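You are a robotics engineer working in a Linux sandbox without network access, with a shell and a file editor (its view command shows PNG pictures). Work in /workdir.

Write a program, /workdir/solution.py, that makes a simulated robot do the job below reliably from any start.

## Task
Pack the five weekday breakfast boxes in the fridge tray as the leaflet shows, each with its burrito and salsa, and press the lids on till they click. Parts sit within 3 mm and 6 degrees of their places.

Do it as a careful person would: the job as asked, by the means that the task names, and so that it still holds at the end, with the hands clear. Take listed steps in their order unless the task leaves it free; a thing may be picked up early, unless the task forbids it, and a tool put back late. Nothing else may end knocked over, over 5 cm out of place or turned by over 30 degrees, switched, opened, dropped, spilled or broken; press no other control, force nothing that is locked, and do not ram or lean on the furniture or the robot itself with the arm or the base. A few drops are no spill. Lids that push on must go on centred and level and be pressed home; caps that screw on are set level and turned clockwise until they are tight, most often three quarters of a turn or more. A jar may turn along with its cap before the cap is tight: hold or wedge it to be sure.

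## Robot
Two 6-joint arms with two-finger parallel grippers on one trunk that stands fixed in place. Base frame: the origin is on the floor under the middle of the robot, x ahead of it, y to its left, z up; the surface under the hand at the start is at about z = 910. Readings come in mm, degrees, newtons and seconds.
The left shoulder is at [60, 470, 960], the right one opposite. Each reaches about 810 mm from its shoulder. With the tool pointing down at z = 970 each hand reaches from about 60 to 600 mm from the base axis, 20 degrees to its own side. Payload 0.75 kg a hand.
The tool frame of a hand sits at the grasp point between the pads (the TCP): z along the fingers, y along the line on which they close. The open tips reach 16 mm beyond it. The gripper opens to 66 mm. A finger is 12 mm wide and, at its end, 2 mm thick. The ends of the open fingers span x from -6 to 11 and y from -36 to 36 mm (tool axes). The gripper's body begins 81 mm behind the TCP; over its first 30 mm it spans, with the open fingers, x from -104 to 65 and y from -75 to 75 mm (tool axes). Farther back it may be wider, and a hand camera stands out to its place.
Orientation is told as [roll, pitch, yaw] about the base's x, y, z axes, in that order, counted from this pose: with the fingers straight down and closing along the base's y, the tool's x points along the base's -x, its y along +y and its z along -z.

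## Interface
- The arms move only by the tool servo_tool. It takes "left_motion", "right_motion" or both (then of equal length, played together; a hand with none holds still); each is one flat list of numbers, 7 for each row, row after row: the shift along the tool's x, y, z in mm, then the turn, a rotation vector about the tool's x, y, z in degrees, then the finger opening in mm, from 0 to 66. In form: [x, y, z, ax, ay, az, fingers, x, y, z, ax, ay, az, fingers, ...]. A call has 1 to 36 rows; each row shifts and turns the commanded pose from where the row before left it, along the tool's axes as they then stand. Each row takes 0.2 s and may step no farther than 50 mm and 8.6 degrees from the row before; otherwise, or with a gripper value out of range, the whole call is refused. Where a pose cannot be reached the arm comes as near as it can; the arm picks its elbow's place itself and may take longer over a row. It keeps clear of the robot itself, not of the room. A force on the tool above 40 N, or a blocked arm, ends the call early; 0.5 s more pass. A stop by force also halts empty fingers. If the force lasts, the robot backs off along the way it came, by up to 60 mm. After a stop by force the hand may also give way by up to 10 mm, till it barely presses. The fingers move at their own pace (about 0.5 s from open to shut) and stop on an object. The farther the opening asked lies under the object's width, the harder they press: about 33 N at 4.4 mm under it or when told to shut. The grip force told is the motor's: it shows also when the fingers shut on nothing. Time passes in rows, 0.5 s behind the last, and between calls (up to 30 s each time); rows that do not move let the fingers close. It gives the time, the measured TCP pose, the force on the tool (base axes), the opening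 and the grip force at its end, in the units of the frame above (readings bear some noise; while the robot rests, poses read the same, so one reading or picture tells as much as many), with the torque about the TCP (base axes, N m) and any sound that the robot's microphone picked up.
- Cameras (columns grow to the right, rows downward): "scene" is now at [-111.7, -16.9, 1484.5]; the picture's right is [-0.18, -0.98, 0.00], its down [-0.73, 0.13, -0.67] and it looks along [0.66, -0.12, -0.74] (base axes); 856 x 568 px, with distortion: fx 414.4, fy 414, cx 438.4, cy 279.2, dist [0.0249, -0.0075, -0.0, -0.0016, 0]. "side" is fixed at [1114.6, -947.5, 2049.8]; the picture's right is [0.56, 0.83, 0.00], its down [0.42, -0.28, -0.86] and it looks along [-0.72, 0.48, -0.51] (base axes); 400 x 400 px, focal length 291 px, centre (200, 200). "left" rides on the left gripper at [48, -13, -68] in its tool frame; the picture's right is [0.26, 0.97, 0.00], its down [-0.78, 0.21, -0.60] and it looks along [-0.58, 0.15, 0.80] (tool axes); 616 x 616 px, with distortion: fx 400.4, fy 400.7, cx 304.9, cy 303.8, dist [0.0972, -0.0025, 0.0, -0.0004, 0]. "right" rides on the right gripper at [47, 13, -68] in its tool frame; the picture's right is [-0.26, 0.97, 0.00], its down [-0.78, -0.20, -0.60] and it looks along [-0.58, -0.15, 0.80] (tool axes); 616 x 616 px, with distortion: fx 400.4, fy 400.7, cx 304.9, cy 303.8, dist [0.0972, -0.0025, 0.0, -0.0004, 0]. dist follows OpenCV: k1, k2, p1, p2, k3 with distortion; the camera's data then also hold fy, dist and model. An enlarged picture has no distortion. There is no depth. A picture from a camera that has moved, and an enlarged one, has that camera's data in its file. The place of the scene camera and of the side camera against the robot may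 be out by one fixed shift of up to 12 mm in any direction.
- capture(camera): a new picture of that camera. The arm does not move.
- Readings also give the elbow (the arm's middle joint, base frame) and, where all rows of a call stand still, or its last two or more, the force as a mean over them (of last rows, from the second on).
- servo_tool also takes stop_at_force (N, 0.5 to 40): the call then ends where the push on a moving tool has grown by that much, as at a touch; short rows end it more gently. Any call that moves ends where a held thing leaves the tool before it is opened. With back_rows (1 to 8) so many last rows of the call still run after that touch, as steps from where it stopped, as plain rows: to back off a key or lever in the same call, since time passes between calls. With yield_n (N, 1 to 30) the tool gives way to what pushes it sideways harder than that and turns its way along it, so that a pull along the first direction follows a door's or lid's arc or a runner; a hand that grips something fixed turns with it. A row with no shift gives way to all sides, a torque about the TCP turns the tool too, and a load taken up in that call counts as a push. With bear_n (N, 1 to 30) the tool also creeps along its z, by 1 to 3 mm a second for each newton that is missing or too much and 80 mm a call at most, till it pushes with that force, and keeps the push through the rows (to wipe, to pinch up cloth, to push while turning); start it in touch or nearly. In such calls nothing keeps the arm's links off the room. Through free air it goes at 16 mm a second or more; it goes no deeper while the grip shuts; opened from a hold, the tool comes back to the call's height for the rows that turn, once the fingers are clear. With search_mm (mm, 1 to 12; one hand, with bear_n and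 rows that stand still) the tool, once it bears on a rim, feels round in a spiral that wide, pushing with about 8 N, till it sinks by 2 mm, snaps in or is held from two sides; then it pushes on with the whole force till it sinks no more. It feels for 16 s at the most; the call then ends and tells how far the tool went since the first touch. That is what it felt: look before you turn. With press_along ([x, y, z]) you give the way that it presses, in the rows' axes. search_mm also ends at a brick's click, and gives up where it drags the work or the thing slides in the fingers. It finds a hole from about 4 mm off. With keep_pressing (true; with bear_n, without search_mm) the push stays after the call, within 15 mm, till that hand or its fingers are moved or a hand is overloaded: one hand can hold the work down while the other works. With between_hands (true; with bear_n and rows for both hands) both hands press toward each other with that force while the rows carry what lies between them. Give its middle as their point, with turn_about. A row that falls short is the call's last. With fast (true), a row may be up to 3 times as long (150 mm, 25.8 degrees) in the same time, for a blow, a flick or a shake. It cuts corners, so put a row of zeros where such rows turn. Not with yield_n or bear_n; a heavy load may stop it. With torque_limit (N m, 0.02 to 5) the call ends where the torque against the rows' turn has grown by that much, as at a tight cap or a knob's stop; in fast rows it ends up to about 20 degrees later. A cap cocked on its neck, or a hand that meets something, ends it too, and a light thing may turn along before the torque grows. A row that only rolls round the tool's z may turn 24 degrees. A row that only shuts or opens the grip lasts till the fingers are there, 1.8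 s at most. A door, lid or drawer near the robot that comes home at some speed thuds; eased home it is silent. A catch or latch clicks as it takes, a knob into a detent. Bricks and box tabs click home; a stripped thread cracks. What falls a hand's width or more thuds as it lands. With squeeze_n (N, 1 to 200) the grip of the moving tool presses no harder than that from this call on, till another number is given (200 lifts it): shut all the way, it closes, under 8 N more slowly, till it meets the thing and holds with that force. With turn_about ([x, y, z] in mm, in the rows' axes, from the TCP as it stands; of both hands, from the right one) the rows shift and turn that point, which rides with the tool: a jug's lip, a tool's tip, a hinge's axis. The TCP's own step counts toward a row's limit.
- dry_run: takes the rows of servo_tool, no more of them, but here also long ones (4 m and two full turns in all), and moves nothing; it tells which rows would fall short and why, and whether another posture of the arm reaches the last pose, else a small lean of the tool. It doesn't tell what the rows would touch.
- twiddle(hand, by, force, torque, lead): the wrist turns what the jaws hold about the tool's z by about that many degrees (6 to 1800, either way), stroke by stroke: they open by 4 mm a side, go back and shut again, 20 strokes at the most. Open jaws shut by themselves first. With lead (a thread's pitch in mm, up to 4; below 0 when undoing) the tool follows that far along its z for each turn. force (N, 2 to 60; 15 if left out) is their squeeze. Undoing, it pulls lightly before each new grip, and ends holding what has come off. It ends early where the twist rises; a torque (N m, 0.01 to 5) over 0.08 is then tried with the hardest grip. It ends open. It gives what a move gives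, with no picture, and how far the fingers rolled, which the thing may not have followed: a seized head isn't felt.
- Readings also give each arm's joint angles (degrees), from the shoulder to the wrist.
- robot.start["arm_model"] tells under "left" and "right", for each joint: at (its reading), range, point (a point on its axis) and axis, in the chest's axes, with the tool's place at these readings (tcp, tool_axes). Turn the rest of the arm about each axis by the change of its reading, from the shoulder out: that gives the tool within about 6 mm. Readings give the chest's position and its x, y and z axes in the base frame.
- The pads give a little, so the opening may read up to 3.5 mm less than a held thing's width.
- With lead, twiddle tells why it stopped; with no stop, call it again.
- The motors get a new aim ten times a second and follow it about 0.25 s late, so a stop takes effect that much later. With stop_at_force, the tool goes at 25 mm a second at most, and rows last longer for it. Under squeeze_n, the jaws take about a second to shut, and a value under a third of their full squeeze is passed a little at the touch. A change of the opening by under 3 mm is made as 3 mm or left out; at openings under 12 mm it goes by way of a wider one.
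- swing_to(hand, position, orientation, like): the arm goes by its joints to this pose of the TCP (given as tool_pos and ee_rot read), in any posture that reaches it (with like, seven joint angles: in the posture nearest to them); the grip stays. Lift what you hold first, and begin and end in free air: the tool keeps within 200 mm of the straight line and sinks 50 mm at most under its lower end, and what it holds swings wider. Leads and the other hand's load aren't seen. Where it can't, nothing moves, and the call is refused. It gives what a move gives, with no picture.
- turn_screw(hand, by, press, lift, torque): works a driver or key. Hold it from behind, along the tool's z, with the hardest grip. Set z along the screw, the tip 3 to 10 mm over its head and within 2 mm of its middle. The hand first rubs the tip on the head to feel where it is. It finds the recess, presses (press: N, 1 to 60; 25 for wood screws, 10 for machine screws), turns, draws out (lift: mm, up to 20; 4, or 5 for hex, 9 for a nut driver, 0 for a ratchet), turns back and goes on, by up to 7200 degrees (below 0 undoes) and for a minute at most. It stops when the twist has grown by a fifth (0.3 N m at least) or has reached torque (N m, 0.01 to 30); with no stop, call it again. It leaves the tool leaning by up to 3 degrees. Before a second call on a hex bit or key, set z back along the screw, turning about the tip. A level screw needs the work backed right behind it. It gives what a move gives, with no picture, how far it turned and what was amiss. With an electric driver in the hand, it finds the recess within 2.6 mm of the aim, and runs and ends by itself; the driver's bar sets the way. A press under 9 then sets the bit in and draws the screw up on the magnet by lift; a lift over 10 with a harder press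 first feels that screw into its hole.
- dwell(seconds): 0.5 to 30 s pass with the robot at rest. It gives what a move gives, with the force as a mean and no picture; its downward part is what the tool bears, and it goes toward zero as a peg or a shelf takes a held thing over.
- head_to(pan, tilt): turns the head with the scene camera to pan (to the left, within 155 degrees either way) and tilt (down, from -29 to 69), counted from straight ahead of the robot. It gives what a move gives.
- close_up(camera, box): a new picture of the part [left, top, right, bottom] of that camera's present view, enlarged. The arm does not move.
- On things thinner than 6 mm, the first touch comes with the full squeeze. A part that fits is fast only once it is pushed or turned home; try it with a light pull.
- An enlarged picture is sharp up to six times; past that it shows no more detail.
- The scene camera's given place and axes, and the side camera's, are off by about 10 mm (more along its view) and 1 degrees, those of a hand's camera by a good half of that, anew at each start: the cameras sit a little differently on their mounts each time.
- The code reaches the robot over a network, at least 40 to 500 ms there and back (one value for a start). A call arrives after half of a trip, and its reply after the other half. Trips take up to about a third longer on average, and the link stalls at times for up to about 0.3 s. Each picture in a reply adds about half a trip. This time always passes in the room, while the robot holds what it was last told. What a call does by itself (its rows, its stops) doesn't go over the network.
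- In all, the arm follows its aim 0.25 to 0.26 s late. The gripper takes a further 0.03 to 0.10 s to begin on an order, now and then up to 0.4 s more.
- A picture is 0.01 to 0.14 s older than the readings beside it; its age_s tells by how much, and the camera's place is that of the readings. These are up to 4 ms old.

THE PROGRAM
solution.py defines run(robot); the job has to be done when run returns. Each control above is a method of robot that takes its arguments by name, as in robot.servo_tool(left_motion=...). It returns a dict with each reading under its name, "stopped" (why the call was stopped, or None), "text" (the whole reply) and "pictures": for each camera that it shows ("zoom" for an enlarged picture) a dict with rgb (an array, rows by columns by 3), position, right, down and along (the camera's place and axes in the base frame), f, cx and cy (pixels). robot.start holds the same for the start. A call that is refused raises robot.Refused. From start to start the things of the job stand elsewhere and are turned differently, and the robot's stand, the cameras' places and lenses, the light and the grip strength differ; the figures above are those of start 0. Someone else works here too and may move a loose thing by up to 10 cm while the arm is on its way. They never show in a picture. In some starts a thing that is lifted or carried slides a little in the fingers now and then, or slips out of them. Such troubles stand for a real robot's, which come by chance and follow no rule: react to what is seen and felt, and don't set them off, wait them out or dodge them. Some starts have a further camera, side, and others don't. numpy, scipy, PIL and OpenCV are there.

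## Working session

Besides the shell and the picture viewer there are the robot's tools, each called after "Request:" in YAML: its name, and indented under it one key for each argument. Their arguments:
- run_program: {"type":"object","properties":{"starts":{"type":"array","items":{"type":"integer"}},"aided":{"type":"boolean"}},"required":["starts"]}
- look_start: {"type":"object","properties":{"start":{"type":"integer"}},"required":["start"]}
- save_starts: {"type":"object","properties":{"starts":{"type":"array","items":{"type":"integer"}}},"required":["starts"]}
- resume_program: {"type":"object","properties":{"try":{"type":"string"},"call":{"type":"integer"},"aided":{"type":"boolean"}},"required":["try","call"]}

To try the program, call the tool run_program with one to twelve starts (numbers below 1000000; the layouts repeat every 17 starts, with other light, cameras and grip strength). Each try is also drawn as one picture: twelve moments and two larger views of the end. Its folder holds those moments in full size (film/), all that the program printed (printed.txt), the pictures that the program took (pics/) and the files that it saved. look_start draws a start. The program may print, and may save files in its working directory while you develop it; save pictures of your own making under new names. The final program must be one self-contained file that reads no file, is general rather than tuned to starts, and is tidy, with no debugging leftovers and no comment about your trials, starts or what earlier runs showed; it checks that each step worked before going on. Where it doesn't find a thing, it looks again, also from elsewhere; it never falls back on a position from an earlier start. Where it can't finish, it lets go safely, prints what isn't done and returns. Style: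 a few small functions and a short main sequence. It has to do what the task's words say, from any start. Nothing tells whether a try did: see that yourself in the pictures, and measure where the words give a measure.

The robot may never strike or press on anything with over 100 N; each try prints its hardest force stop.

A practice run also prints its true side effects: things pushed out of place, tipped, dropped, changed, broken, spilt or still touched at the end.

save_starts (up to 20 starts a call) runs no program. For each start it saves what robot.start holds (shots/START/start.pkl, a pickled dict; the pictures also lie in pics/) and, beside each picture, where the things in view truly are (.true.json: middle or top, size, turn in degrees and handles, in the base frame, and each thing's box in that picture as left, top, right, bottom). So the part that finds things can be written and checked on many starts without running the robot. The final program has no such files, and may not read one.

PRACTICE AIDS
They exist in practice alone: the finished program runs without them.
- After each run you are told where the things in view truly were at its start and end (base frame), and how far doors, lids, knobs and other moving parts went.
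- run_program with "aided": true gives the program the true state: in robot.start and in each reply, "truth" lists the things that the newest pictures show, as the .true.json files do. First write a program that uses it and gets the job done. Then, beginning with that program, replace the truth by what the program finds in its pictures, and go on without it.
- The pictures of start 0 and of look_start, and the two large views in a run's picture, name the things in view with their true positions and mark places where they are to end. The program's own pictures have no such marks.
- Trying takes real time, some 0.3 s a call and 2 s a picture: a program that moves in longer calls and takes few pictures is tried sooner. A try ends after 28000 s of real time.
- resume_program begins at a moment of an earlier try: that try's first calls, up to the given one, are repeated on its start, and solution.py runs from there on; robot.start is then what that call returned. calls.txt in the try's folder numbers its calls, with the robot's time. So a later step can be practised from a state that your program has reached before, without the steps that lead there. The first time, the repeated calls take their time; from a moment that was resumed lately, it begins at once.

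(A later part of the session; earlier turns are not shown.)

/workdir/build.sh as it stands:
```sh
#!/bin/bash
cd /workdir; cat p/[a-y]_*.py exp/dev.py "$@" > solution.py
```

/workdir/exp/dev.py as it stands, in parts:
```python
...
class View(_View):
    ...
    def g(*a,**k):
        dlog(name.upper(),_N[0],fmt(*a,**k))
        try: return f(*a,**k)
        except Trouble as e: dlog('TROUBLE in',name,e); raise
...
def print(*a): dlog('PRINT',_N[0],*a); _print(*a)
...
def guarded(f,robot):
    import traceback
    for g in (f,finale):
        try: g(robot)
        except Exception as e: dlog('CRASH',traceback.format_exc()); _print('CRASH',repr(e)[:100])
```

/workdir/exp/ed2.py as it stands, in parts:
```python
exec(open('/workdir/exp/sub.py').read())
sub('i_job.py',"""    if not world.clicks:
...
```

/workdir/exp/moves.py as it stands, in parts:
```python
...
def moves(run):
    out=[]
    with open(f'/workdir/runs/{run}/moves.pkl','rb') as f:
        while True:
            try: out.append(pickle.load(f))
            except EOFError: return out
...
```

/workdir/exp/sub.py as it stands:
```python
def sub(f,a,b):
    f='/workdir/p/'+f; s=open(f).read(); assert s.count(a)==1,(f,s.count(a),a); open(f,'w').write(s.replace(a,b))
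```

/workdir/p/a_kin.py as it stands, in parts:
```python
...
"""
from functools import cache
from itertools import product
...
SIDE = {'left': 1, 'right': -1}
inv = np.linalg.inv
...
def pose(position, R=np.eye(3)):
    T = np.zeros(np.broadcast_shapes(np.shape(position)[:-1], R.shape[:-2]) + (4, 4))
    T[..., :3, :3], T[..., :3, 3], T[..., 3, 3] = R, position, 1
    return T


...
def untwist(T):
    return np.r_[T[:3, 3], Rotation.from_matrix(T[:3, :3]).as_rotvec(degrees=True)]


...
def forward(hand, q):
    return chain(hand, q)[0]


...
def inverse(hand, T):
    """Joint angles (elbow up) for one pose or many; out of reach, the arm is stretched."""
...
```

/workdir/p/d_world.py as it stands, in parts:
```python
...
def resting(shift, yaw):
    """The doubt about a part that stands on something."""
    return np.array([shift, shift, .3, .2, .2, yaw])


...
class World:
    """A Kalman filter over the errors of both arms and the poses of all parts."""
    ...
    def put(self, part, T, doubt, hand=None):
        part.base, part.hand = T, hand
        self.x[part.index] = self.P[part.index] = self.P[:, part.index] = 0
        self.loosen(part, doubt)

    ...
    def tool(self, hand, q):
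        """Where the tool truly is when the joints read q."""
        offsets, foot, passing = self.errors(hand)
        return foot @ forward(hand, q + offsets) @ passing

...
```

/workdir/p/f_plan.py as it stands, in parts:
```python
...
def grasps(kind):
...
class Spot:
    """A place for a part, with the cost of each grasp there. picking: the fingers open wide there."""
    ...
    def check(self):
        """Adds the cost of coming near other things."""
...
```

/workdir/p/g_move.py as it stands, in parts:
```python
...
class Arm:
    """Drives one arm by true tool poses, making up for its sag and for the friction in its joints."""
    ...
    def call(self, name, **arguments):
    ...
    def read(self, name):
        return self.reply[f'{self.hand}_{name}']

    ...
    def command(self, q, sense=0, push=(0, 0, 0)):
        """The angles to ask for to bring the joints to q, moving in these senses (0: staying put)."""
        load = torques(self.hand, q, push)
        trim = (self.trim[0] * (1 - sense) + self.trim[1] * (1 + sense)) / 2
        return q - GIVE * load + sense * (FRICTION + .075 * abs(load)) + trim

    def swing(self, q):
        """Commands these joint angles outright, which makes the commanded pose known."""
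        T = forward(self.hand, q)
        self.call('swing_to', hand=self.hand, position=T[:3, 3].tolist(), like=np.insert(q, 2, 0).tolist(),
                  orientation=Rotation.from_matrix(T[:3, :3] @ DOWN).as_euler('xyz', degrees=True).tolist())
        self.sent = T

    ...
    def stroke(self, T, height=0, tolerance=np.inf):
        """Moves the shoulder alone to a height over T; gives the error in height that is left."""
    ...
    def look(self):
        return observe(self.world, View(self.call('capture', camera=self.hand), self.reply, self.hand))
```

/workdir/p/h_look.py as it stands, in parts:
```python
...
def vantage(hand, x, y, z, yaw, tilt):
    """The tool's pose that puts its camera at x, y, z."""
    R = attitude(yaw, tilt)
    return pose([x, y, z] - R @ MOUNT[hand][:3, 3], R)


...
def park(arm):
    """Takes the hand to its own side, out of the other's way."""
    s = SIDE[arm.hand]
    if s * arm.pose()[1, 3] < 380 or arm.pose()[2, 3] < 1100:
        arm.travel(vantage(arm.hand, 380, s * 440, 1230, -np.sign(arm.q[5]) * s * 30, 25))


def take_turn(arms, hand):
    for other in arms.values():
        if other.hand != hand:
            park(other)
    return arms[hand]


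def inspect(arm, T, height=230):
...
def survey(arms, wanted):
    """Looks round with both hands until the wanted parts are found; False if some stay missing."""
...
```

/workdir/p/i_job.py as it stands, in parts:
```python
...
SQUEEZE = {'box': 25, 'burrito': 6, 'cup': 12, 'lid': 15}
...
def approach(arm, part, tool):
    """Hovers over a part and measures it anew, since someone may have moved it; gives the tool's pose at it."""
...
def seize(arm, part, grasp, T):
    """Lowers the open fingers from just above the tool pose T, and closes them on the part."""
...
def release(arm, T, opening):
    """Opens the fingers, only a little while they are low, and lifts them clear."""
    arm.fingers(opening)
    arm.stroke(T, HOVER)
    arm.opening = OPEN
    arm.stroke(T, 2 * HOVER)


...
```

```bash
cd /workdir && cat exp/base.py exp/brief.py exp/moves.py exp/smoke.py exp/mkresume.py; ls runs | tail -12; ls runs/030_start28
```

```text
import glob,pickle,time,sys,json
for f in sorted(glob.glob('/workdir/p/[a-y]_*.py')): exec(compile(open(f).read(),f,'exec'))
np.set_printoptions(precision=2,suppress=True,linewidth=200)
def save(name,im): cv2.imwrite('/workdir/v/'+name+'.png',np.ascontiguousarray(im[:,:,::-1]))
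def tile(ims,n):
    h=max(i.shape[0] for i in ims); w=max(i.shape[1] for i in ims)
    ims=[cv2.copyMakeBorder(i,0,h-i.shape[0],0,w-i.shape[1],0) for i in ims]
    while len(ims)%n: ims.append(ims[0]*0)
    return np.vstack([np.hstack(ims[i:i+n]) for i in range(0,len(ims),n)])
def small(im,s): return cv2.resize(im,(s,s),interpolation=cv2.INTER_AREA)
def dots(im,uv,col,r=1.3):
    for u in uv:
        if abs(u).max()<2000: cv2.circle(im,(int(round(u[0]*8)),int(round(u[1]*8))),int(r*8),col,-1,cv2.LINE_AA,3)
def drawfit(im,view,fit,r=1.3):
    if not hasattr(fit,'good'): return
    uv=view.project(apply(fit.T,fit.edges[:,:3])); dots(im,uv[fit.good],(0,255,255),r); dots(im,uv[~fit.good],(255,0,255),r)
def views007(st):
    L=pickle.load(open(f'/workdir/runs/007_start{st}/log.pkl','rb'))
    return [View({'pictures':{d['hand']:d['pic']}},d['r'],d['hand']) for d in L],L

def looks(run):
    out=[]
    with open(f'/workdir/runs/{run}/looks.pkl','rb') as f:
        while True:
            try: out.append(pickle.load(f))
            except EOFError: return out
def restore(s):
    W=World(); W.x=s['x'].copy(); W.P=s['P'].astype(float); W.last_q=dict(s['last_q']); W.leaflet=s['leaflet']
    for p,(b,h,d,*_) in zip(W.parts,s["parts"]): p.base,p.hand,p.day=b,h,d
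    return W
def mkview(d):
    pic=dict(d['pic']); pic['rgb']=cv2.imdecode(pic['rgb'],1); return View({'pictures':{d['hand']:pic}},d['reply'],d['hand'])
def replay(run,ns,parts=None,n=3,name='a',size=616):
    L=[d for d in looks(run) if d['n'] in ns]; ims=[]
    for d in L:
        W=restore(d['world']); v=mkview(d); im=cv2.imdecode(d['pic']['rgb'],1); W.arrive(v); v.hide_fingers(W.relative(v,None))
        for p in W.known():
            if p.hand not in (None,v.hand) or (parts and p.kind not in parts): continue
            uv=v.project(apply(W.relative(v,p),corners(p.kind)))
            if (uv.max(0)<0).any() or (uv.min(0)>616).any(): continue
            try: f=W.fit(v,p)
            except Exception as e: print(d['n'],p,'ERR'); continue
            drawfit(im,v,f,2)
            if f.seen>=10: print(d['n'],p,p.hand,'%.2f/%d'%(f.match,f.seen),untwist(inv(W.relative(v,p))@f.T))
        cv2.putText(im,str(d['n']),(5,25),0,.8,(255,255,0),2); ims.append(small(im,size))
    save(name,tile(ims,n))
def timeline(run,f=lambda t:True):
    last={}
    for d in looks(run):
        out=[]
        for t in d['truth'] or []:
            c=np.array(t['centre']); k=t['name'].split()[-1][:3]
            if not f(t): continue
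            near=[(norm(c-v),kk) for kk,v in last.items() if kk[0]==k]
            dist,key=min(near) if near else (1e9,None)
            if dist>20: last[(k,len(last))]=c
            elif dist>0: out.append(f'{k}{c.astype(int).tolist()}{(c-last[key]).astype(int).tolist()}'); last[key]=c
        if out: print(d['n'],*out)
import sys,re
run=sys.argv[1]; pat=sys.argv[2] if len(sys.argv)>2 else ''; n=int(sys.argv[3]) if len(sys.argv)>3 else 99
out=[]; cur=''
for l in open(f'/workdir/runs/{run}/log.txt'):
    w=l.split()
    if l.startswith('PICK'): out.append(cur); cur=f'{w[1]} {w[2][0]}{w[3][:3]} {w[4]} {w[5]}'
    elif l.startswith('DRAG'): out.append(cur); cur=f'{w[1]} DRAG {w[2]}'
    elif l.startswith('PLACE'): cur+=' ->'+','.join('%.0f'%float(x) for x in re.findall(r'-?[\d.]+',l.split('[')[1]))
    elif l.startswith('PRINT'): cur+=' !'+' '.join(w[4:]).replace('the commanded pose is now the measured one','').replace('the ','')[:46]
    elif 'ACCEPT' in l or 'REJECT' in l: cur+=' '+w[0][:3]+'['+' '.join(l.split('[')[-1].replace(']','').split())+']' if '[' in l else ' REJ?'
    elif 'snap' in l: cur+=' snap'
    elif 'thud' in l: cur+=' THUD'
    elif 'LOST' in l: cur+=' LOST'
    elif l.startswith('PRESS'): cur+=' press'
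    elif l.startswith('   bear'): cur+=' b'+w[2]
out.append(cur)
for l in [l for l in out if re.search(pat,l)][:n]: print(l)
exec(open('/workdir/exp/base.py').read())
def moves(run):
    out=[]
    with open(f'/workdir/runs/{run}/moves.pkl','rb') as f:
        while True:
            try: out.append(pickle.load(f))
            except EOFError: return out
if __name__=='__main__':
    f=lambda v,p=2:' '.join('%6.*f'%(p,x) for x in v)
    for d in moves(sys.argv[1]):
        if int(sys.argv[2])<=d['n']<=int(sys.argv[3]) and d['c'][-1] is not None:
            print(d['n'],len(d['c']),'q',f(d['q'],1),'| dq',f(d['q']-d['q0']),'| q-c',f(d['q']-d['c'][-1]),'| trim',f(d['trim'].mean(0),1))
# runs the built solution.py for a while on a kinematic stand-in that replays the pictures of a real try
import os,runpy,sys
exec(open('/workdir/exp/base.py').read()); exec(open('/workdir/exp/fake.py').read())
L=looks('017_start4'); os.makedirs('/tmp/smoke',exist_ok=True); os.chdir('/tmp/smoke')
class Stop(BaseException): pass
class F(Fake):
    n=0
    def capture(s,camera):
        s.n+=1
        if s.n>int(sys.argv[1]): raise Stop
        if camera not in SIDE: return s.reply()
        q=inverse(camera,s.T[camera]); d=min((d for d in L if d['hand']==camera),key=lambda d:norm(joints(d['reply'],camera)-q))
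        pic=dict(d['pic']); pic['rgb']=cv2.imdecode(pic['rgb'],1); return dict(s.reply(),pictures={camera:pic})
    def dwell(s,seconds): return s.reply()
try: runpy.run_path('/workdir/solution.py')['run'](F(4))
except Stop: print('smoke ok')
import sys,pickle,base64,zlib,subprocess
run,n,main=sys.argv[1],int(sys.argv[2]),sys.argv[3]
S={}
with open(f'/workdir/runs/{run}/snaps.pkl','rb') as f:
    while True:
        try: k,s=pickle.load(f); S[k]=s
        except EOFError: break
b=base64.b64encode(zlib.compress(pickle.dumps(S[n]))).decode()
open('/workdir/exp/_r.py','w').write(f'''
def resumed(robot):
    import base64,zlib
    s=_pk.loads(zlib.decompress(base64.b64decode("{b}"))); w=s['world']; W=World(); _N[0]={n}+1
    W.x=w['x'].copy(); W.P=w['P'].astype(float); W.P=(W.P+W.P.T)/2+1e-6*np.eye(len(W.x)); W.last_q=dict(w['last_q']); W.leaflet=w['leaflet']
    for p,(b,h,d,*r) in zip(W.parts,w['parts']):
        p.base,p.hand,p.day=b,h,d
        if r: p.tries=int(r[0])
    robot.start=robot.dwell(seconds=.5); arms={{h:Arm(robot,W,h) for h in SIDE}}
    for h,a in arms.items(): a.__dict__.update(s['arms'][h])
    return W,arms
''')
subprocess.run(['/workdir/build.sh','exp/_r.py',main])
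026_start19
026_start4
027_start4
028_start4
030_start18
030_start20
030_start22
030_start25
030_start27
030_start28
030_start31
030_start32
calls.txt
end.pkl
film
film.png
log.txt
looks.pkl
moves.pkl
pics
printed.txt
snaps.pkl
solution.py
```

```bash
cd /workdir && grep -n '   !' runs/030_start28/log.txt | cut -c1-260 | head -40; python3 exp/brief.py 030_start28 . 80 | cut -c1-200
```

```text
315:   ! 356 servo_tool stopped in row 5 (left hand): the held thing left the tool; the commanded pose is now the measured one ['stopped in row 5 (left hand): the held thing left the tool; the commanded pose is now the measured one']
342:   ! 391 servo_tool stopped in row 6 (left hand): the held thing left the tool; the commanded pose is now the measured one ['stopped in row 6 (left hand): the held thing left the tool; the commanded pose is now the measured one']
438:   ! 551 servo_tool stopped in row 4 (left hand): the held thing left the tool; the commanded pose is now the measured one ['stopped in row 4 (left hand): the held thing left the tool; the commanded pose is now the measured one']
460:   ! 590 servo_tool stopped in row 4 (left hand): the held thing left the tool; the commanded pose is now the measured one ['stopped in row 4 (left hand): the held thing left the tool; the commanded pose is now the measured one']
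761:   ! 1019 servo_tool None ['heard: snap']
791:   ! 1047 servo_tool None ['heard: snap']
823:   ! 1077 servo_tool None ['heard: snap']
858:   ! 1116 servo_tool None ['heard: snap']
938:   ! 1232 servo_tool None ['heard: snap']
30 bbox (512,292,910,-88) L0/28 ->501,56,925,90
58 bbox (502,55,925,90) R-45/41 ->549,-245,916,0 ACC[0.7 0.4 1. -0.1]
86 gbox (309,308,910,95) L30/41 ->500,-30,925,90
111 gbox (501,-31,925,90) R-15/35 ->549,-159,916,0 ACC[-0.6 0.5 0.6 0.3]
134 ybox (749,345,910,35) Lp-81/46 ->549,-73,916,0 REJ[-1.5 1.3 0.1 0.]
160 ybox (548,-72,916,-0) R-15/35 ->549,-74,916,0 ACC[0.4 -0.5 0.2 0.1]
179 obox (597,274,910,-94) L-45/35 ->549,12,916,0 ACC[1.2 -1.3 0.3 -0.]
202 rbox (417,358,910,81) L0/35 ->549,98,916,0 ACC[-0.4 0.5 0.5 0.2]
222 rbur (359,-59,910,-2) R3/28 ->575,-246,919,0 ACC[-0.6 1.1 0.2 -0.2]
242 gbur (368,-132,910,1) R3/28 ->574,-159,919,0 ACC[-0.7 -0.9 -0.3 -0.1]
262 rbur (368,7,910,1) R3/35 ->575,-74,918,0 !red burrito has slipped
288 rbur (369,7,910,1) R3/41 ->575,-74,918,0 !red burrito has slipped
307 rbur (367,6,910,1) R3/46 ->575,-74,918,0 !red burrito has slipped
326 rbur (365,8,910,1) R3/51 ->575,-74,918,0 ACC[0.1 0.8 -0.1 0.7]
346 gbur (334,80,910,-1) L3/51 !green burrito has slipped !stopped in row 5 (left hand): held thing left 
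368 gbur (332,75,910,-2) L3/55 !stopped in row 6 (left hand): held thing left 
410 gbur (334,71,910,-2) L3/46 ->575,12,918,0 !green burrito has slipped
452 gbur (350,66,910,-0) L3/51 !green burrito has slipped
485 gbur (360,61,910,-0) L3/55 ->575,12,919,0 !green burrito has slipped
530 gbur (377,48,910,-1) L3/55 !stopped in row 4 (left hand): held thing left 
569 gbur (378,45,910,-1) L3/51 !stopped in row 4 (left hand): held thing left 
603 gbur (379,45,910,-1) R3/55 ->575,12,919,0 !green burrito has slipped
627 gbur (378,44,910,-1) L3/46 ->575,12,919,0 !green burrito has slipped
677 gbur (385,42,910,-0) L3/51 ->575,12,919,0 REJ[2.2 -0.6 -0.5 0.5]
722 gbur (578,11,918,0) L3/55 ->575,12,919,0 ACC[0.5 1.5 -0.3 0.9]
751 rbur (351,160,910,5) L3/35 ->575,98,918,0 !red burrito has slipped
781 rbur (356,158,910,6) L3/41 ->575,98,918,0 !red burrito has slipped
831 rbur (363,157,910,7) L3/28 ->575,98,918,0 ACC[0.3 -1.5 0.1 -1.]
868 rcup (396,-215,910,-0) R0/28 ->493,-245,919,0 ACC[0.1 0.5 0.4 -0.2]
891 gcup (311,-266,910,1) R0/28 ->492,-160,919,0 ACC[1.2 -1.1 -0.3 0.1]
916 gcup (313,-342,910,-2) R0/28 ->493,-74,919,0 ACC[-1. -0.4 -0.1 0.1]
939 rcup (317,-199,910,-6) R0/35 ->494,12,918,0 ACC[-1.2 -0.4 0.1 -0.4]
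963 rcup (417,-351,910,-2) R0/51 ->493,98,918,0 ACC[-0.1 0.8 0.7 0.1] ACC[-0.5 0.8 0.6 -0.5] ACC[0.3 0.4 0.8 -0.2]
988 clid (622,-411,910,92) R45/35 ->549,-245,943,0 press b8 b15 b25 snap ACC[-1.1 -0.9 -0. 0.3] ACC[1. -1.1 -0.1 0.1]
1021 clid (535,-461,910,90) R-30/28 ->549,-159,944,0 press snap b8 ACC[-0. 0.9 -0.4 0.8] ACC[-1.2 -0.6 -0. 0.1]
1050 clid (452,-508,910,90) R-30/35 ->550,-74,943,0 press b8 b15 b25 snap ACC[0.2 1.5 -0.3 0.3] ACC[-0.9 -0.2 0.4 -0.3]
1079 clid (325,-496,909,93) R-45/46 ->551,11,943,0 press b8 b15 b25 snap
1117 clid (758,-530,910,134) R-30/46 ->350,0,910,90 ACC[-0.7 -1.3 0.6 -1.6] ACC[-0.5 1.2 0.7 0.1]
1140 clid (349,1,909,-90) L-30/28 ->551,98,942,0 !clear lid does not go down ACC[-0.7 -1.4 0.6 -1.8] ACC[-1. 1. 0.8 -0.1]
1197 clid (348,-1,910,88) L-30/35 ->551,98,942,-1 snap !boxes are packed and their lids have clicked.
```

```bash
cd /workdir && python3 exp/moves.py 030_start28 340 412 | cut -c1-200; sed -n 308,360p runs/030_start28/log.txt | cut -c1-180
```

```text
341 5 q   50.0   39.5   63.4  -52.6   48.7 -106.9 | dq  -0.01   0.67   0.02  -0.08  -0.12   0.15 | q-c   0.17   1.56   0.17   0.58   0.26  -0.42 | trim   -0.2   -0.1    0.3   -0.5   -0.3    0.6
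343 9 q   50.0   35.6   63.4  -53.2   48.9 -106.4 | dq   0.02  -3.87  -0.07  -0.19   0.09   0.27 | q-c   0.19   1.54   0.11   0.41   0.40  -0.17 | trim   -0.2   -0.1    0.3   -0.4   -0.2    0.4
344 9 q   50.1   31.7   63.3  -53.4   49.0 -106.2 | dq   0.06  -3.92  -0.03  -0.20   0.12   0.22 | q-c   0.25   1.55   0.10   0.25   0.52  -0.01 | trim   -0.2   -0.1    0.3   -0.3   -0.3    0.2
346 20 q   22.5  -18.2   96.1  -22.7   84.4 -128.0 | dq -27.57 -49.81  32.81  30.63  35.32 -21.75 | q-c   0.49   0.51   0.38  -0.05   0.50   0.02 | trim   -0.1   -0.1    0.2   -0.1   -0.2    0.0
347 20 q   75.7   12.8  103.0  -62.7   58.1  -72.4 | dq  53.28  30.30   7.98 -40.61 -26.93  57.66 | q-c   0.19   0.85   0.46   0.22   0.08   0.15 | trim   -0.0    0.0    0.0    0.0   -0.0   -0.0
349 8 q   75.7   15.5  103.2  -62.7   58.0  -72.3 | dq   0.00   2.70   0.22   0.02  -0.10   0.08 | q-c   0.04   0.75   0.60   0.20  -0.11   0.11 | trim   -0.0    0.1   -0.0    0.0   -0.0   -0.0
350 4 q   75.7   15.4  102.5  -62.7   58.8  -72.2 | dq   0.01  -0.00  -0.80   0.00   0.78   0.09 | q-c   0.04   1.01   0.40   0.20  -0.00   0.19 | trim   -0.0    0.1   -0.2   -0.0    0.0   -0.1
351 8 q   75.7   18.9  102.5  -62.6   58.9  -72.3 | dq  -0.02   3.42   0.00   0.06   0.09  -0.06 | q-c   0.02   1.07   0.47   0.26   0.03   0.11 | trim   -0.0    0.1   -0.1   -0.0   -0.0   -0.2
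353 12 q   75.8   13.4  102.4  -62.6   59.0  -72.2 | dq   0.09  -5.47  -0.05   0.18   0.08   0.01 | q-c   0.11   1.22   0.45   0.44   0.12   0.13 | trim   -0.0    0.0   -0.1   -0.1   -0.1   -0.1
356 14 q   75.8   10.8   98.8  -60.2   62.0  -77.7 | dq   0.04  -2.54  -3.55   2.39   2.99  -5.47 | q-c   0.19  -1.52  -3.17   2.90   3.11  -5.42 | trim   -0.0    0.0   -0.0   -0.1   -0.1   -0.1
359 12 q   75.6   13.1  102.5  -62.8   58.8  -72.1 | dq  -0.25   2.23   3.70  -2.66  -3.23   5.64 | q-c  -0.09   0.72   0.51   0.19  -0.16   0.19 | trim   -0.0    0.0   -0.0   -0.1   -0.0   -0.0
360 11 q   75.6   17.5  102.0  -64.2   59.0  -72.2 | dq   0.01   4.41  -0.52  -1.36   0.26  -0.11 | q-c   0.02  -0.14  -0.13  -1.13   0.20  -0.05 | trim   -0.0    0.1   -0.0   -0.0   -0.0   -0.1
361 6 q   75.6   18.2  101.8  -65.8   59.2  -72.0 | dq  -0.00   0.76  -0.28  -1.63   0.20   0.20 | q-c   0.01  -0.35  -0.31  -1.72   0.34   0.17 | trim   -0.0    0.2    0.4    0.3   -0.2    0.0
362 6 q   75.6   18.8  101.5  -67.4   59.2  -72.2 | dq   0.01   0.60  -0.20  -1.56  -0.01  -0.21 | q-c   0.02  -0.65  -0.46  -1.97   0.29  -0.07 | trim   -0.0    0.4    0.6    0.6   -0.4   -0.1
363 6 q   75.5   19.5  101.3  -68.8   59.3  -72.2 | dq  -0.06   0.62  -0.21  -1.40   0.08   0.01 | q-c  -0.04  -0.83  -0.62  -2.13   0.36  -0.02 | trim   -0.0    0.6    0.8    0.9   -0.4    0.0
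365 11 q   76.2   13.9  104.9  -72.8   58.2  -66.7 | dq   0.69  -5.58   3.64  -3.78  -1.13   5.46 | q-c   0.66   0.08   3.09  -4.81  -0.75   5.44 | trim    0.0    0.8    0.9    1.2   -0.4    0.0
366 13 q   77.0    6.4  107.4  -76.5   58.3  -61.3 | dq   0.76  -7.49   2.53  -3.70   0.08   5.44 | q-c   0.97  -0.34   3.60  -5.04  -0.34   5.81 | trim   -0.2    0.8   -0.7    1.6    0.4   -0.4
367 10 q   75.0   10.2   80.6  -54.0   81.3  -91.4 | dq  -2.00   3.87 -26.78  22.47  22.96 -30.10 | q-c   1.47  -2.08   6.37  -2.26  -2.73   4.25 | trim   -0.2    0.4   -1.1    0.9    0.2   -0.4
369 11 q   77.8   13.7  106.4  -72.7   58.1  -62.3 | dq   2.86   3.42  25.79 -18.73 -23.17  29.09 | q-c   0.83   0.65   3.12  -4.76  -0.60   5.64 | trim   -0.1    0.2   -0.7    0.5    0.2   -0.2
371 8 q   78.2   16.8  107.7  -77.1   58.2  -57.0 | dq   0.39   3.18   1.30  -4.38   0.13   5.30 | q-c   0.57   1.04   2.67  -4.74  -0.17   5.60 | trim   -0.2    0.3   -1.0    0.6    0.2   -0.3
372 4 q   77.7   16.8  105.3  -72.9   58.1  -62.6 | dq  -0.53  -0.07  -2.41   4.23  -0.13  -5.60 | q-c   0.77   0.73   3.21  -5.12  -0.31   5.68 | trim   -0.4    0.3   -2.1    0.9    0.1   -0.7
373 4 q   77.2   16.8  105.2  -72.5   57.6  -62.9 | dq  -0.49  -0.00  -0.11   0.35  -0.48  -0.29 | q-c   0.64   0.74   3.42  -5.12  -0.77   5.70 | trim   -0.6    0.3   -2.4    1.1    0.2   -0.9
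374 4 q   77.2   16.8  104.5  -71.9   58.4  -63.4 | dq   0.00  -0.02  -0.77   0.61   0.75  -0.50 | q-c   0.59   0.72   3.14  -4.66  -0.83   5.39 | trim   -0.6    0.3   -2.7    1.2    0.6   -1.2
375 4 q   77.2   16.8  104.4  -71.9   58.5  -63.4 | dq   0.00   0.00  -0.03   0.04   0.15  -0.04 | q-c   0.60   0.73   3.06  -4.63  -0.73   5.47 | trim   -0.6    0.3   -2.7    1.4    0.7   -1.4
376 4 q   77.2   16.8  104.4  -71.7   58.4  -63.8 | dq   0.01   0.00   0.00   0.20  -0.09  -0.37 | q-c   0.60   0.73   3.07  -4.65  -0.82   5.34 | trim   -0.6    0.3   -2.7    1.6    0.7   -1.6
377 4 q   77.2   16.8  104.4  -71.3   58.6  -63.8 | dq   0.01  -0.01   0.01   0.37   0.19  -0.02 | q-c   0.61   0.72   3.08  -4.41  -0.75   5.52 | trim   -0.6    0.3   -2.7    1.8    0.7   -1.8
378 4 q   77.2   16.7  104.5  -71.2   58.6  -64.3 | dq   0.00  -0.07   0.02   0.09  -0.01  -0.46 | q-c   0.61   0.65   3.10  -4.42  -0.79   5.24 | trim   -0.6    0.3   -2.7    2.0    0.7   -2.1
379 9 q   77.2   20.6  104.3  -73.9   58.9  -61.4 | dq  -0.03   3.97  -0.10  -2.70   0.27   2.90 | q-c   0.59   1.16   2.98  -4.65  -0.54   5.18 | trim   -0.6    0.4   -2.7    2.1    0.7   -2.3
380 4 q   77.2   21.2  104.2  -76.2   59.0  -59.0 | dq  -0.01   0.60  -0.12  -2.26   0.15   2.34 | q-c   0.58   0.97   2.88  -4.53  -0.46   5.02 | trim   -0.6    0.2   -2.7    2.5    0.5   -2.7
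381 5 q   77.1   22.2  104.1  -78.1   59.1  -57.0 | dq  -0.08   0.91  -0.08  -1.95   0.12   2.05 | q-c   0.50   1.11   2.82  -4.53  -0.37   5.13 | trim   -0.6    0.2   -2.6    2.8    0.4   -3.1
382 4 q   77.0   22.8  104.0  -79.8   59.3  -55.4 | dq  -0.08   0.61  -0.12  -1.72   0.18   1.63 | q-c   0.44   1.11   2.72  -4.63  -0.23   5.11 | trim   -0.5    0.1   -2.5    3.1    0.3   -3.5
383 6 q   77.0   20.6  104.0  -81.2   59.6  -54.0 | dq  -0.01  -2.20   0.00  -1.37   0.30   1.37 | q-c   0.45   0.85   2.75  -4.59   0.04   5.25 | trim   -0.5    0.1   -2.4    3.4    0.1   -3.9
384 4 q   77.8   20.6  104.0  -68.8   57.5  -66.9 | dq   0.77  -0.02   0.00  12.40  -2.12 -12.91 | q-c   0.59   1.00   2.75  -4.45  -1.16   5.11 | trim   -0.5    0.1   -2.4    3.7   -0.1   -4.3
385 4 q   77.1   20.6  104.0  -68.9   58.2  -66.9 | dq  -0.67   0.02  -0.04  -0.10   0.74   0.00 | q-c   0.41   1.02   2.71  -4.58  -1.18   5.30 | trim   -0.5    0.1   -2.4    3.9    0.3   -4.5
386 4 q   77.1   20.6  104.0  -68.7   58.3  -67.1 | dq  -0.01  -0.03   0.03   0.21   0.01  -0.20 | q-c   0.46   0.98   2.75  -4.81  -1.30   5.49 | trim   -0.5    0.1   -2.4    4.1    0.7   -4.7
387 4 q   77.1   20.5  104.0  -68.3   58.7  -67.5 | dq   0.01  -0.07   0.02   0.37   0.44  -0.36 | q-c   0.47   0.92   2.76  -4.61  -1.06   5.36 | trim   -0.5    0.1   -2.4    4.3    0.9   -5.0
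388 5 q   77.2   19.5  104.0  -68.5   58.7  -67.1 | dq   0.06  -1.03  -0.05  -0.24   0.03   0.34 | q-c   0.53   0.84   2.72  -4.51  -1.00   5.48 | trim   -0.5    0.2   -2.4    4.5    0.9   -5.1
389 4 q   77.2   19.7  104.0  -68.9   58.9  -67.2 | dq   0.02   0.25   0.01  -0.33   0.22  -0.03 | q-c   0.54   0.94   2.74  -4.80  -0.79   5.38 | trim   -0.5    0.2   -2.4    4.7    0.9   -5.4
391 12 q   77.2   15.9  104.0  -68.6   58.6  -67.2 | dq  -0.00  -3.81   0.01   0.21  -0.32  -0.04 | q-c   0.53   2.69   2.77  -4.50  -1.14   5.34 | trim   -0.5    0.2   -2.4    4.9    0.7   -5.4
394 15 q   77.1   14.2  102.8  -66.7   59.4  -69.6 | dq  -0.08  -1.61  -1.20   1.92   0.82  -2.37 | q-c   0.18   0.98   0.37  -0.12   0.06   0.28 | trim   -0.3    0.1   -1.2    2.5    0.4   -2.7
395 4 q   77.1   14.2  103.2  -66.8   59.1  -69.1 | dq  -0.03  -0.07   0.40  -0.14  -0.29   0.51 | q-c   0.22   0.89   0.55  -0.41   0.11   0.80 | trim   -0.3    0.1   -1.0    2.4    0.3   -2.6
396 4 q   77.0   14.2  103.7  -66.8   58.7  -69.3 | dq  -0.09   0.00   0.49   0.00  -0.43  -0.23 | q-c   0.14   0.91   0.65  -0.27  -0.06   0.37 | trim   -0.2    0.1   -0.6    2.2    0.1   -2.4
397 4 q   76.9   14.2  103.7  -66.4   58.6  -69.5 | dq  -0.08   0.01  -0.02   0.40  -0.03  -0.27 | q-c   0.07   0.92   0.82  -0.21  -0.14   0.53 | trim   -0.2    0.1   -0.5    2.0    0.0   -2.2
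398 4 q   77.2   14.2  103.5  -66.9   59.5  -69.3 | dq   0.24  -0.03  -0.17  -0.50   0.82   0.23 | q-c  -0.01   0.88   0.66   0.02   0.12   0.08 | trim   -0.1    0.1   -0.5    1.9    0.1   -1.9
399 4 q   77.2   14.1  103.5  -66.9   59.0  -69.1 | dq   0.01  -0.01   0.00  -0.02  -0.50   0.25 | q-c   0.05   0.88   0.70  -0.22  -0.24   0.42 | trim   -0.0    0.2   -0.3    1.7   -0.0   -1.7
400 4 q   77.2   14.2  103.4  -67.0   59.3  -68.9 | dq   0.01   0.03  -0.11  -0.07   0.37   0.20 | q-c   0.06   0.91   0.59  -0.08   0.02   0.39 | trim   -0.0    0.2   -0.3    1.5    0.1   -1.5
401 4 q   77.2   14.2  103.4  -66.9   59.3  -68.9 | dq   0.00  -0.01   0.00   0.10  -0.02   0.00 | q-c   0.06   0.89   0.61   0.13  -0.08   0.24 | trim   -0.1    0.1   -0.2    1.3   -0.0   -1.3
402 11 q   77.2   18.2  102.4  -66.8   60.0  -70.4 | dq   0.03   4.02  -1.02   0.10   0.68  -1.54 | q-c   0.09  -0.27  -0.43  -0.85   0.58  -0.50 | trim   -0.1    0.2   -0.2    1.1    0.0   -1.0
403 6 q   77.3   18.6  102.2  -67.5   60.2  -71.3 | dq   0.10   0.37  -0.20  -0.67   0.20  -0.91 | q-c   0.19  -0.81  -0.43  -1.54   0.65  -0.26 | trim   -0.1    0.3    0.6    1.1   -0.5   -0.6
404 6 q   77.4   18.9  102.0  -67.9   60.4  -71.6 | dq   0.07   0.31  -0.17  -0.43   0.19  -0.28 | q-c   0.23  -1.06  -0.56  -1.61   0.80  -0.03 | trim   -0.2    0.5    0.7    1.4   -0.7   -0.2
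405 6 q   77.4   19.1  102.0  -68.2   60.4  -72.0 | dq   0.03   0.20  -0.10  -0.33  -0.01  -0.45 | q-c   0.25  -1.32  -0.63  -1.83   0.74  -0.43 | trim   -0.2    0.7    0.9    1.7   -0.8   -0.0
407 11 q   77.9   13.5  105.5  -71.2   58.8  -66.5 | dq   0.50  -5.52   3.71  -2.85  -1.76   5.68 | q-c   0.74   0.13   3.14  -4.60  -0.99   5.34 | trim   -0.2    0.9    1.0    2.0   -0.8    0.3
408 14 q   78.4    5.0  108.2  -74.0   58.1  -61.1 | dq   0.50  -8.50   2.70  -2.79  -0.72   5.44 | q-c   0.98  -0.77   3.74  -4.85  -0.73   5.50 | trim   -0.5    0.9   -0.6    2.3   -0.0   -0.1
409 10 q   76.7   10.0   81.0  -53.8   82.6  -89.9 | dq  -1.68   4.93 -27.30  20.17  24.55 -28.82 | q-c   1.60  -1.93   5.93  -2.36  -2.67   4.33 | trim   -0.4    0.5   -1.1    1.3    0.3   -0.2
411 10 q   74.7   12.4  102.2  -60.3   55.2  -74.8 | dq  -2.03   2.41  21.27  -6.46 -27.41  15.09 | q-c   0.76   0.01   3.56  -4.61  -1.72   4.94 | trim   -0.2    0.3   -0.7    0.7    0.2   -0.2
   fingers 352 0 -> 40.6 3.6 1.9s
  look 354 l t=748 gtra:1.00/58 held [-0.  0. -0.  0.  0.  0.] op 40.6
  look 355 l t=748 gtra:1.00/58 held [-0.  0. -0.  0.  0.  0.] op 40.6
TROUBLE in pick the green burrito has slipped
PRINT 355 Trying again: the green burrito has slipped
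RECOVER 355 
   ~ 356 bur[337, 74, 931][-3, -6, 0]
   ! 356 servo_tool stopped in row 5 (left hand): the held thing left the tool; the commanded pose is now the measured one ['stopped in row 5 (left hand): the held thing left the t
TROUBLE in recover stopped in row 5 (left hand): the held thing left the tool; the commanded pose is now the measured one
PRINT 356 Trying again: stopped in row 5 (left hand): the held thing left the tool; the commanded pose is now the measured one
RECOVER 356 
   settle 359 0.8 n 0 d=423
   ~ 360 bur[337, 74, 930][0, 0, -1]
   stroke 363 1 15.4 n 4 [15.5 -9.8  4.1 16.  -4.8 -4.1] F [-0.6, 1.4, 16.5]
   fingers 364 5.0 -> 6.1 0.1 1.8s
   ~ 365 bur[337, 74, 931][0, 0, 1]
INSPECT 366 [336.2  70.8]
  look 368 l t=775 gtra:0.99/137 rbox:1.00/76 obox:1.00/58 ybox:1.00/23 rbur:0.97/64 +green burrito
ADVANCE 368
PICK 368 green burrito (332,75,910,-2) L3/55
  look 370 l t=780 gtra:1.00/124 ybox:0.95/21 gbur:0.93/56
   settle 370 1.4 n 0 d=416
   settle 378 5.2 n 7 d=416
   ~ 380 bur[338, 73, 931][1, -1, 0]
   ~ 381 bur[338, 71, 931][0, -2, 0]
   ~ 382 bur[339, 69, 931][1, -2, 0]
   stroke 382 0 4.5 n 4 [ 17.8 -13.8   0.   17.8 -13.7   2.6] F [0.4, 0.5, -1.2]
   ~ 383 bur[339, 68, 931][0, -1, 0]
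   ~ 387 bur[339, 69, 931][0, 1, 0]
   settle 387 1.1 n 4 d=416
   stroke 389 0 0.7 n 2 [ 1.4 -1.1  0.   1.4 -1.1 -0. ] F [0.4, -2.5, 1.0]
   ~ 390 bur[339, 73, 931][0, 4, 0]
   fingers 390 0 -> 41.0 4.0 2.0s
   ~ 391 bur[339, 72, 931][0, -1, 0]
   ! 391 servo_tool stopped in row 6 (left hand): the held thing left the tool; the commanded pose is now the measured one ['stopped in row 6 (left hand): the held thing left the t
TROUBLE in pick stopped in row 6 (left hand): the held thing left the tool; the commanded pose is now the measured one
PRINT 391 Trying again: stopped in row 6 (left hand): the held thing left the tool; the commanded pose is now the measured one
RECOVER 391 
   settle 401 3.1 n 7 d=417
   ~ 402 bur[339, 71, 930][0, -1, -1]
   ~ 404 bur[340, 71, 930][1, 0, 0]
   ~ 405 bur[340, 70, 930][0, -1, 0]
   stroke 405 1 15.0 n 4 [ 1.4 -4.   0.1  1.5 -1.3 -0.1] F [-3.2, 7.1, 21.2]
   ~ 406 bur[340, 71, 930][0, 1, 0]
   fingers 406 5.0 -> 6.1 0.0 1.8s
   ~ 407 bur[340, 71, 931][0, 0, 1]
INSPECT 408 [322.4  68.7]
  look 410 l t=848 gtra:0.99/165 rbox:1.00/66 obox:1.00/58 ybox:1.00/23 rbur:0.95/64 +green burrito
ADVANCE 410
PICK 410 green burrito (334,71,910,-2) L3/46
  look 412 l t=852 gtra:1.00/92 gbur:0.88/58
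   settle 412 1.3 n 0 d=433
   settle 420 5.0 n 7 d=433
```

```bash
cd /workdir && sed -n 355,367p runs/030_start28/calls.txt | cut -c1-330; cat > /tmp/t.py <<'E'
exec(open('/workdir/exp/moves.py').read().split("if __name__")[0])
for d in moves('030_start28'):
    if 358<=d['n']<=372 or 404<=d['n']<=412 or d['n'] in (452,453,454,455):
        c=d['c'][-1]
        if c is None: print(d['n'],'fingers',d['q'],d['F']); continue
        A,B=forward('left',c),forward('left',d['q']); print(d['n'],len(d['c']),'tool',untwist(inv(A)@B),'world',(B-A)[:3,3],d['F'])
E
python3 /tmp/t.py
```

```text
355 748.6 s capture
356 752.1 s servo_tool
357 752.9 s servo_tool
358 753.6 s swing_to
359 756.6 s servo_tool
360 759.4 s servo_tool
361 761.2 s servo_tool
362 763.2 s servo_tool
363 764.9 s servo_tool
364 766.7 s servo_tool
365 769.5 s servo_tool
366 772.7 s servo_tool
367 775.4 s servo_tool
359 12 tool [-7.57 -2.63  4.89  0.68 -0.56  0.6 ] world [-0.22  1.6  -9.24] [0.1, 0.6, -0.3]
360 11 tool [ 4.94  1.12 -1.09 -0.28  1.07  0.44] world [ 2.   -1.1   4.65] [-1.7, 1.4, 10.1]
361 6 tool [ 9.13  1.94 -2.45 -0.5   1.72  0.2 ] world [ 3.24 -2.08  8.85] [-0.4, 0.4, 13.1]
362 6 tool [12.56  2.88 -4.11 -0.84  2.05  0.23] world [ 3.61 -3.32 12.61] [-1.0, 3.0, 15.4]
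363 6 tool [15.57  2.97 -4.84 -0.91  2.33 -0.07] world [ 4.45 -3.87 15.49] [-0.6, 1.4, 16.5]
364 fingers [ 75.52  19.45 101.25 -68.97  59.35 -72.19] [-0.2, -0.6, 3.0]
365 11 tool [-7.38 -2.2   1.49 -1.17  2.45 -0.06] world [-2.34  1.93 -7.23] [-0.4, -3.6, 1.9]
366 13 tool [-7.68 -3.49 -1.85 -1.51  2.42 -0.1 ] world [-4.85  2.63 -6.64] [0.2, -1.8, 0.8]
367 10 tool [-15.31  -4.93   1.3   -1.2    1.73   0.31] world [ -8.84   3.09 -13.15] [0.2, -0.5, -1.2]
369 11 tool [-11.69  -2.89   3.11  -1.02   2.17   0.29] world [ -3.32   1.73 -11.86] [0.5, -1.5, -0.4]
371 8 tool [-10.92  -3.09   4.18  -0.89   2.2    0.2 ] world [ -1.58   1.97 -11.83] [0.4, -1.6, -1.4]
372 4 tool [-11.2   -4.12   3.88  -0.73   2.54   0.56] world [ -2.42   3.28 -11.87] [-0.4, 0.1, -0.5]
404 6 tool [14.68  2.28 -7.28 -0.72  2.09 -0.33] world [ 2.02 -3.01 16.14] [-4.9, 5.9, 19.5]
405 6 tool [17.33  2.88 -8.72 -0.99  2.37 -0.08] world [ 2.25 -3.91 19.09] [-3.2, 7.1, 21.2]
406 fingers [ 77.4   19.07 101.84 -68.35  60.54 -72.18] [-0.1, -0.7, 1.6]
407 11 tool [-8.72 -1.84  1.74 -1.31  2.25  0.01] world [-3.    1.54 -8.43] [0.7, -1.9, 0.6]
408 14 tool [-6.3  -3.91 -2.74 -1.82  2.23 -0.11] world [-5.12  3.32 -5.02] [-0.4, 1.1, 1.0]
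409 10 tool [-14.    -3.74   0.25  -1.45   1.93   0.03] world [ -8.81   1.92 -11.35] [1.5, -4.6, 1.9]
411 10 tool [-10.35  -3.98   4.75  -0.88   2.02   0.62] world [ -2.81   2.79 -11.39] [1.0, -2.0, -0.8]
453 11 tool [-11.88  -3.78   4.77  -1.01   2.04   0.73] world [ -2.85   2.49 -12.8 ] [0.9, -1.8, -0.1]
455 8 tool [-8.53 -3.25  4.15 -1.01  2.21  0.26] world [-1.13  2.51 -9.64] [0.2, -1.3, -0.4]
```

```bash
cd /workdir
python3 - <<'E'
exec(open('/workdir/exp/sub.py').read())
sub('p/h_look.py',"""            park(other)
    return arms[hand]""","""            park(other)
    with suppress(Trouble):               # letting go under load shifts the commanded pose unannounced
        arms[hand].swing(arms[hand].command(arms[hand].q))
    return arms[hand]""")
sub('p/a_kin.py',"from functools import cache","from contextlib import suppress\nfrom functools import cache")
E
cat exp/sub.py; cat > exp/sq.py <<'E'
def _exp(robot):
    W=World(); arms={h:Arm(robot,W,h) for h in SIDE}
    for arm in arms.values():
        arm.swing(inverse(arm.hand, vantage(arm.hand, 380, SIDE[arm.hand] * 440, 1230, SIDE[arm.hand] * 30, 25))); arm.look()
    B=[p for p in W.parts if p.kind=='burrito']
    survey(arms,B+[W.tray])
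    B.sort(key=lambda p:W.pose(p)[1,3])
    high=int(abs(robot.start['left_tool_pos'][0])*10)%2
    high=HIGH.get(round(W.pose(W.tray)[1,3]/20),high)
    for p,f in zip(B,(9,12,16,22,33)):
        SQUEEZE['burrito']=f
        for hi in (0,1):
            opts=[g for g in grasps('burrito') if (g.width<40)==hi]
            sp=Spot(W,p,W.pose(p),opts,True).check(); c=sp.costs.min(0)+[g.cost for g in opts]; i=c.argmin(); g=opts[i]
            if np.isinf(c[i]): continue
            arm=take_turn(arms,g.hand); arm.opening=g.opening
            try:
                T=approach(arm,p,sp.tool(i)); at=W.pose(p); seize(arm,p,g,T); a=(arm.read('opening'),arm.read('grip_force'))
                arm.stroke(T,25); arm.call('dwell',seconds=3); arm.look(); b=(arm.read('opening'),arm.read('grip_force'))
                arm.stroke(T,1,2); W.put(p,at,resting(3,3)); release(arm,T,55)
                print(p,at[:2,3].round(),f,'high' if hi else 'low',a,b)
            except Trouble as e:
                print(p,f,hi,e); W.put(p,at,resting(5,5)); release(arm,T,55)
            if p.base is None: break
HIGH={}
def run(robot): guarded(_exp,robot)
E
./build.sh exp/sq.py && python3 exp/smoke.py 12
```

```text
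def sub(f,a,b):
    f='/workdir/p/'+f; s=open(f).read(); assert s.count(a)==1,(f,s.count(a),a); open(f,'w').write(s.replace(a,b))
green burrito 9 0 the green burrito has moved
CRASH UnboundLocalError("cannot access local variable 'at' where it is not associated with a value")Traceback (most recent call last):
  File "<stdin>", line 2, in <module>
  File "<string>", line 2, in sub
FileNotFoundError: [Errno 2] No such file or directory: '/workdir/p/p/h_look.py'
```

```bash
cd /workdir && python3 - <<'E'
exec(open('/workdir/exp/sub.py').read())
sub('h_look.py',"""            park(other)
    return arms[hand]""","""            park(other)
    with suppress(Trouble):               # letting go under load shifts the commanded pose unannounced
        arms[hand].swing(arms[hand].command(arms[hand].q))
    return arms[hand]""")
sub('a_kin.py',"from functools import cache","from contextlib import suppress\nfrom functools import cache")
s=open('exp/sq.py').read()
s=s.replace("arm=take_turn(arms,g.hand); arm.opening=g.opening","arm=take_turn(arms,g.hand); arm.opening=g.opening; at=W.pose(p); T=sp.tool(i)")
open('exp/sq.py','w').write(s)
E
./build.sh exp/sq.py && python3 exp/smoke.py 16
```

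```text
green burrito 9 0 the green burrito has moved
green burrito 9 1 the green burrito has moved
CRASH ValueError('matmul: Input operand 0 does not have enough dimensions (has 0, gufunc core with signatu
```

Request:
run_program:
  starts: [3]
  aided: true

```text
start 3: the program ran to its end; ended at 305 s after 111 calls; force stops 0; side effects: week burrito0 broken; picture: runs/031_start3/film.png
truly, at the start (base frame, mm): fridge tray middle [546.0, -74.0, 918.0], turned -90.0 degrees; breakfast box middle [430.0, 292.0, 926.0], turned 178.0 degrees; red-taped burrito middle [354.0, 147.0, 931.0], turned -78.0 degrees; salsa cup middle [328.0, -203.0, 930.0], turned -169.0 degrees; breakfast box middle [632.0, 294.0, 926.0], turned 176.0 degrees; green-taped burrito middle [366.0, -133.0, 931.0], turned -83.0 degrees; salsa cup middle [400.0, -199.0, 930.0], turned -85.0 degrees; breakfast box middle [767.0, 273.0, 926.0], turned -55.0 degrees; red-taped burrito middle [367.0, -1.0, 931.0], turned -82.0 degrees; salsa cup middle [335.0, -290.0, 930.0], turned -112.0 degrees; breakfast box middle [340.0, 380.0, 926.0], turned 173.0 degrees; green-taped burrito middle [350.0, 72.0, 931.0], turned -88.0 degrees; salsa cup middle [308.0, -366.0, 930.0], turned 26.0 degrees; breakfast box middle [534.0, 302.0, 926.0], turned 169.0 degrees; red-taped burrito middle [362.0, -67.0, 931.0], turned -88.0 degrees; salsa cup middle [432.0, -341.0, 930.0], turned -94.0 degrees
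truly, at the end (base frame, mm): fridge tray middle [546.0, -74.0, 918.0], turned -90.0 degrees; breakfast box middle [430.0, 292.0, 926.0], turned 178.0 degrees; red-taped burrito middle [369.0, 111.0, 931.0], turned -79.0 degrees; salsa cup middle [328.0, -203.0, 930.0], turned -169.0 degrees; breakfast box middle [632.0, 294.0, 926.0], turned 176.0 degrees; green-taped burrito middle [366.0, -133.0, 931.0], turned -83.0 degrees; salsa cup middle [400.0, -199.0, 930.0], turned -85.0 degrees; breakfast box middle [767.0, 273.0, 926.0], turned -55.0 degrees; red-taped burrito middle [367.0, 7.0, 931.0], turned -83.0 degrees; salsa cup middle [335.0, -290.0, 930.0], turned -112.0 degrees; breakfast box middle [340.0, 380.0, 926.0], turned 173.0 degrees; green-taped burrito middle [352.0, 64.0, 931.0], turned -87.0 degrees; salsa cup middle [308.0, -366.0, 930.0], turned 26.0 degrees; red-taped burrito middle [362.0, -67.0, 931.0], turned -88.0 degrees; salsa cup middle [432.0, -341.0, 930.0], turned -94.0 degrees; box lid middle [343.0, -515.0, 924.0], turned -179.0 degrees
red burrito 12 0 the red burrito has moved
red burrito [365.  -4.] 16 low (39.5, 16.1) (39.5, 15.5)
red burrito 16 1 stopped in row 2 (right hand): the held thing left the tool; the commanded pose is now the measured one
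green burrito [349.  68.] 22 low (39.5, 17.8) (39.5, 18.9)
green burrito 22 1 stopped in row 2 (left hand): the held thing left the tool; the commanded pose is now the measured one
red burrito [354. 144.] 33 low (36.1, 28.8) (36.1, 27.8)
red burrito [352. 142.] 33 high (0.0, 25.7) (0.0, 26.0)
```

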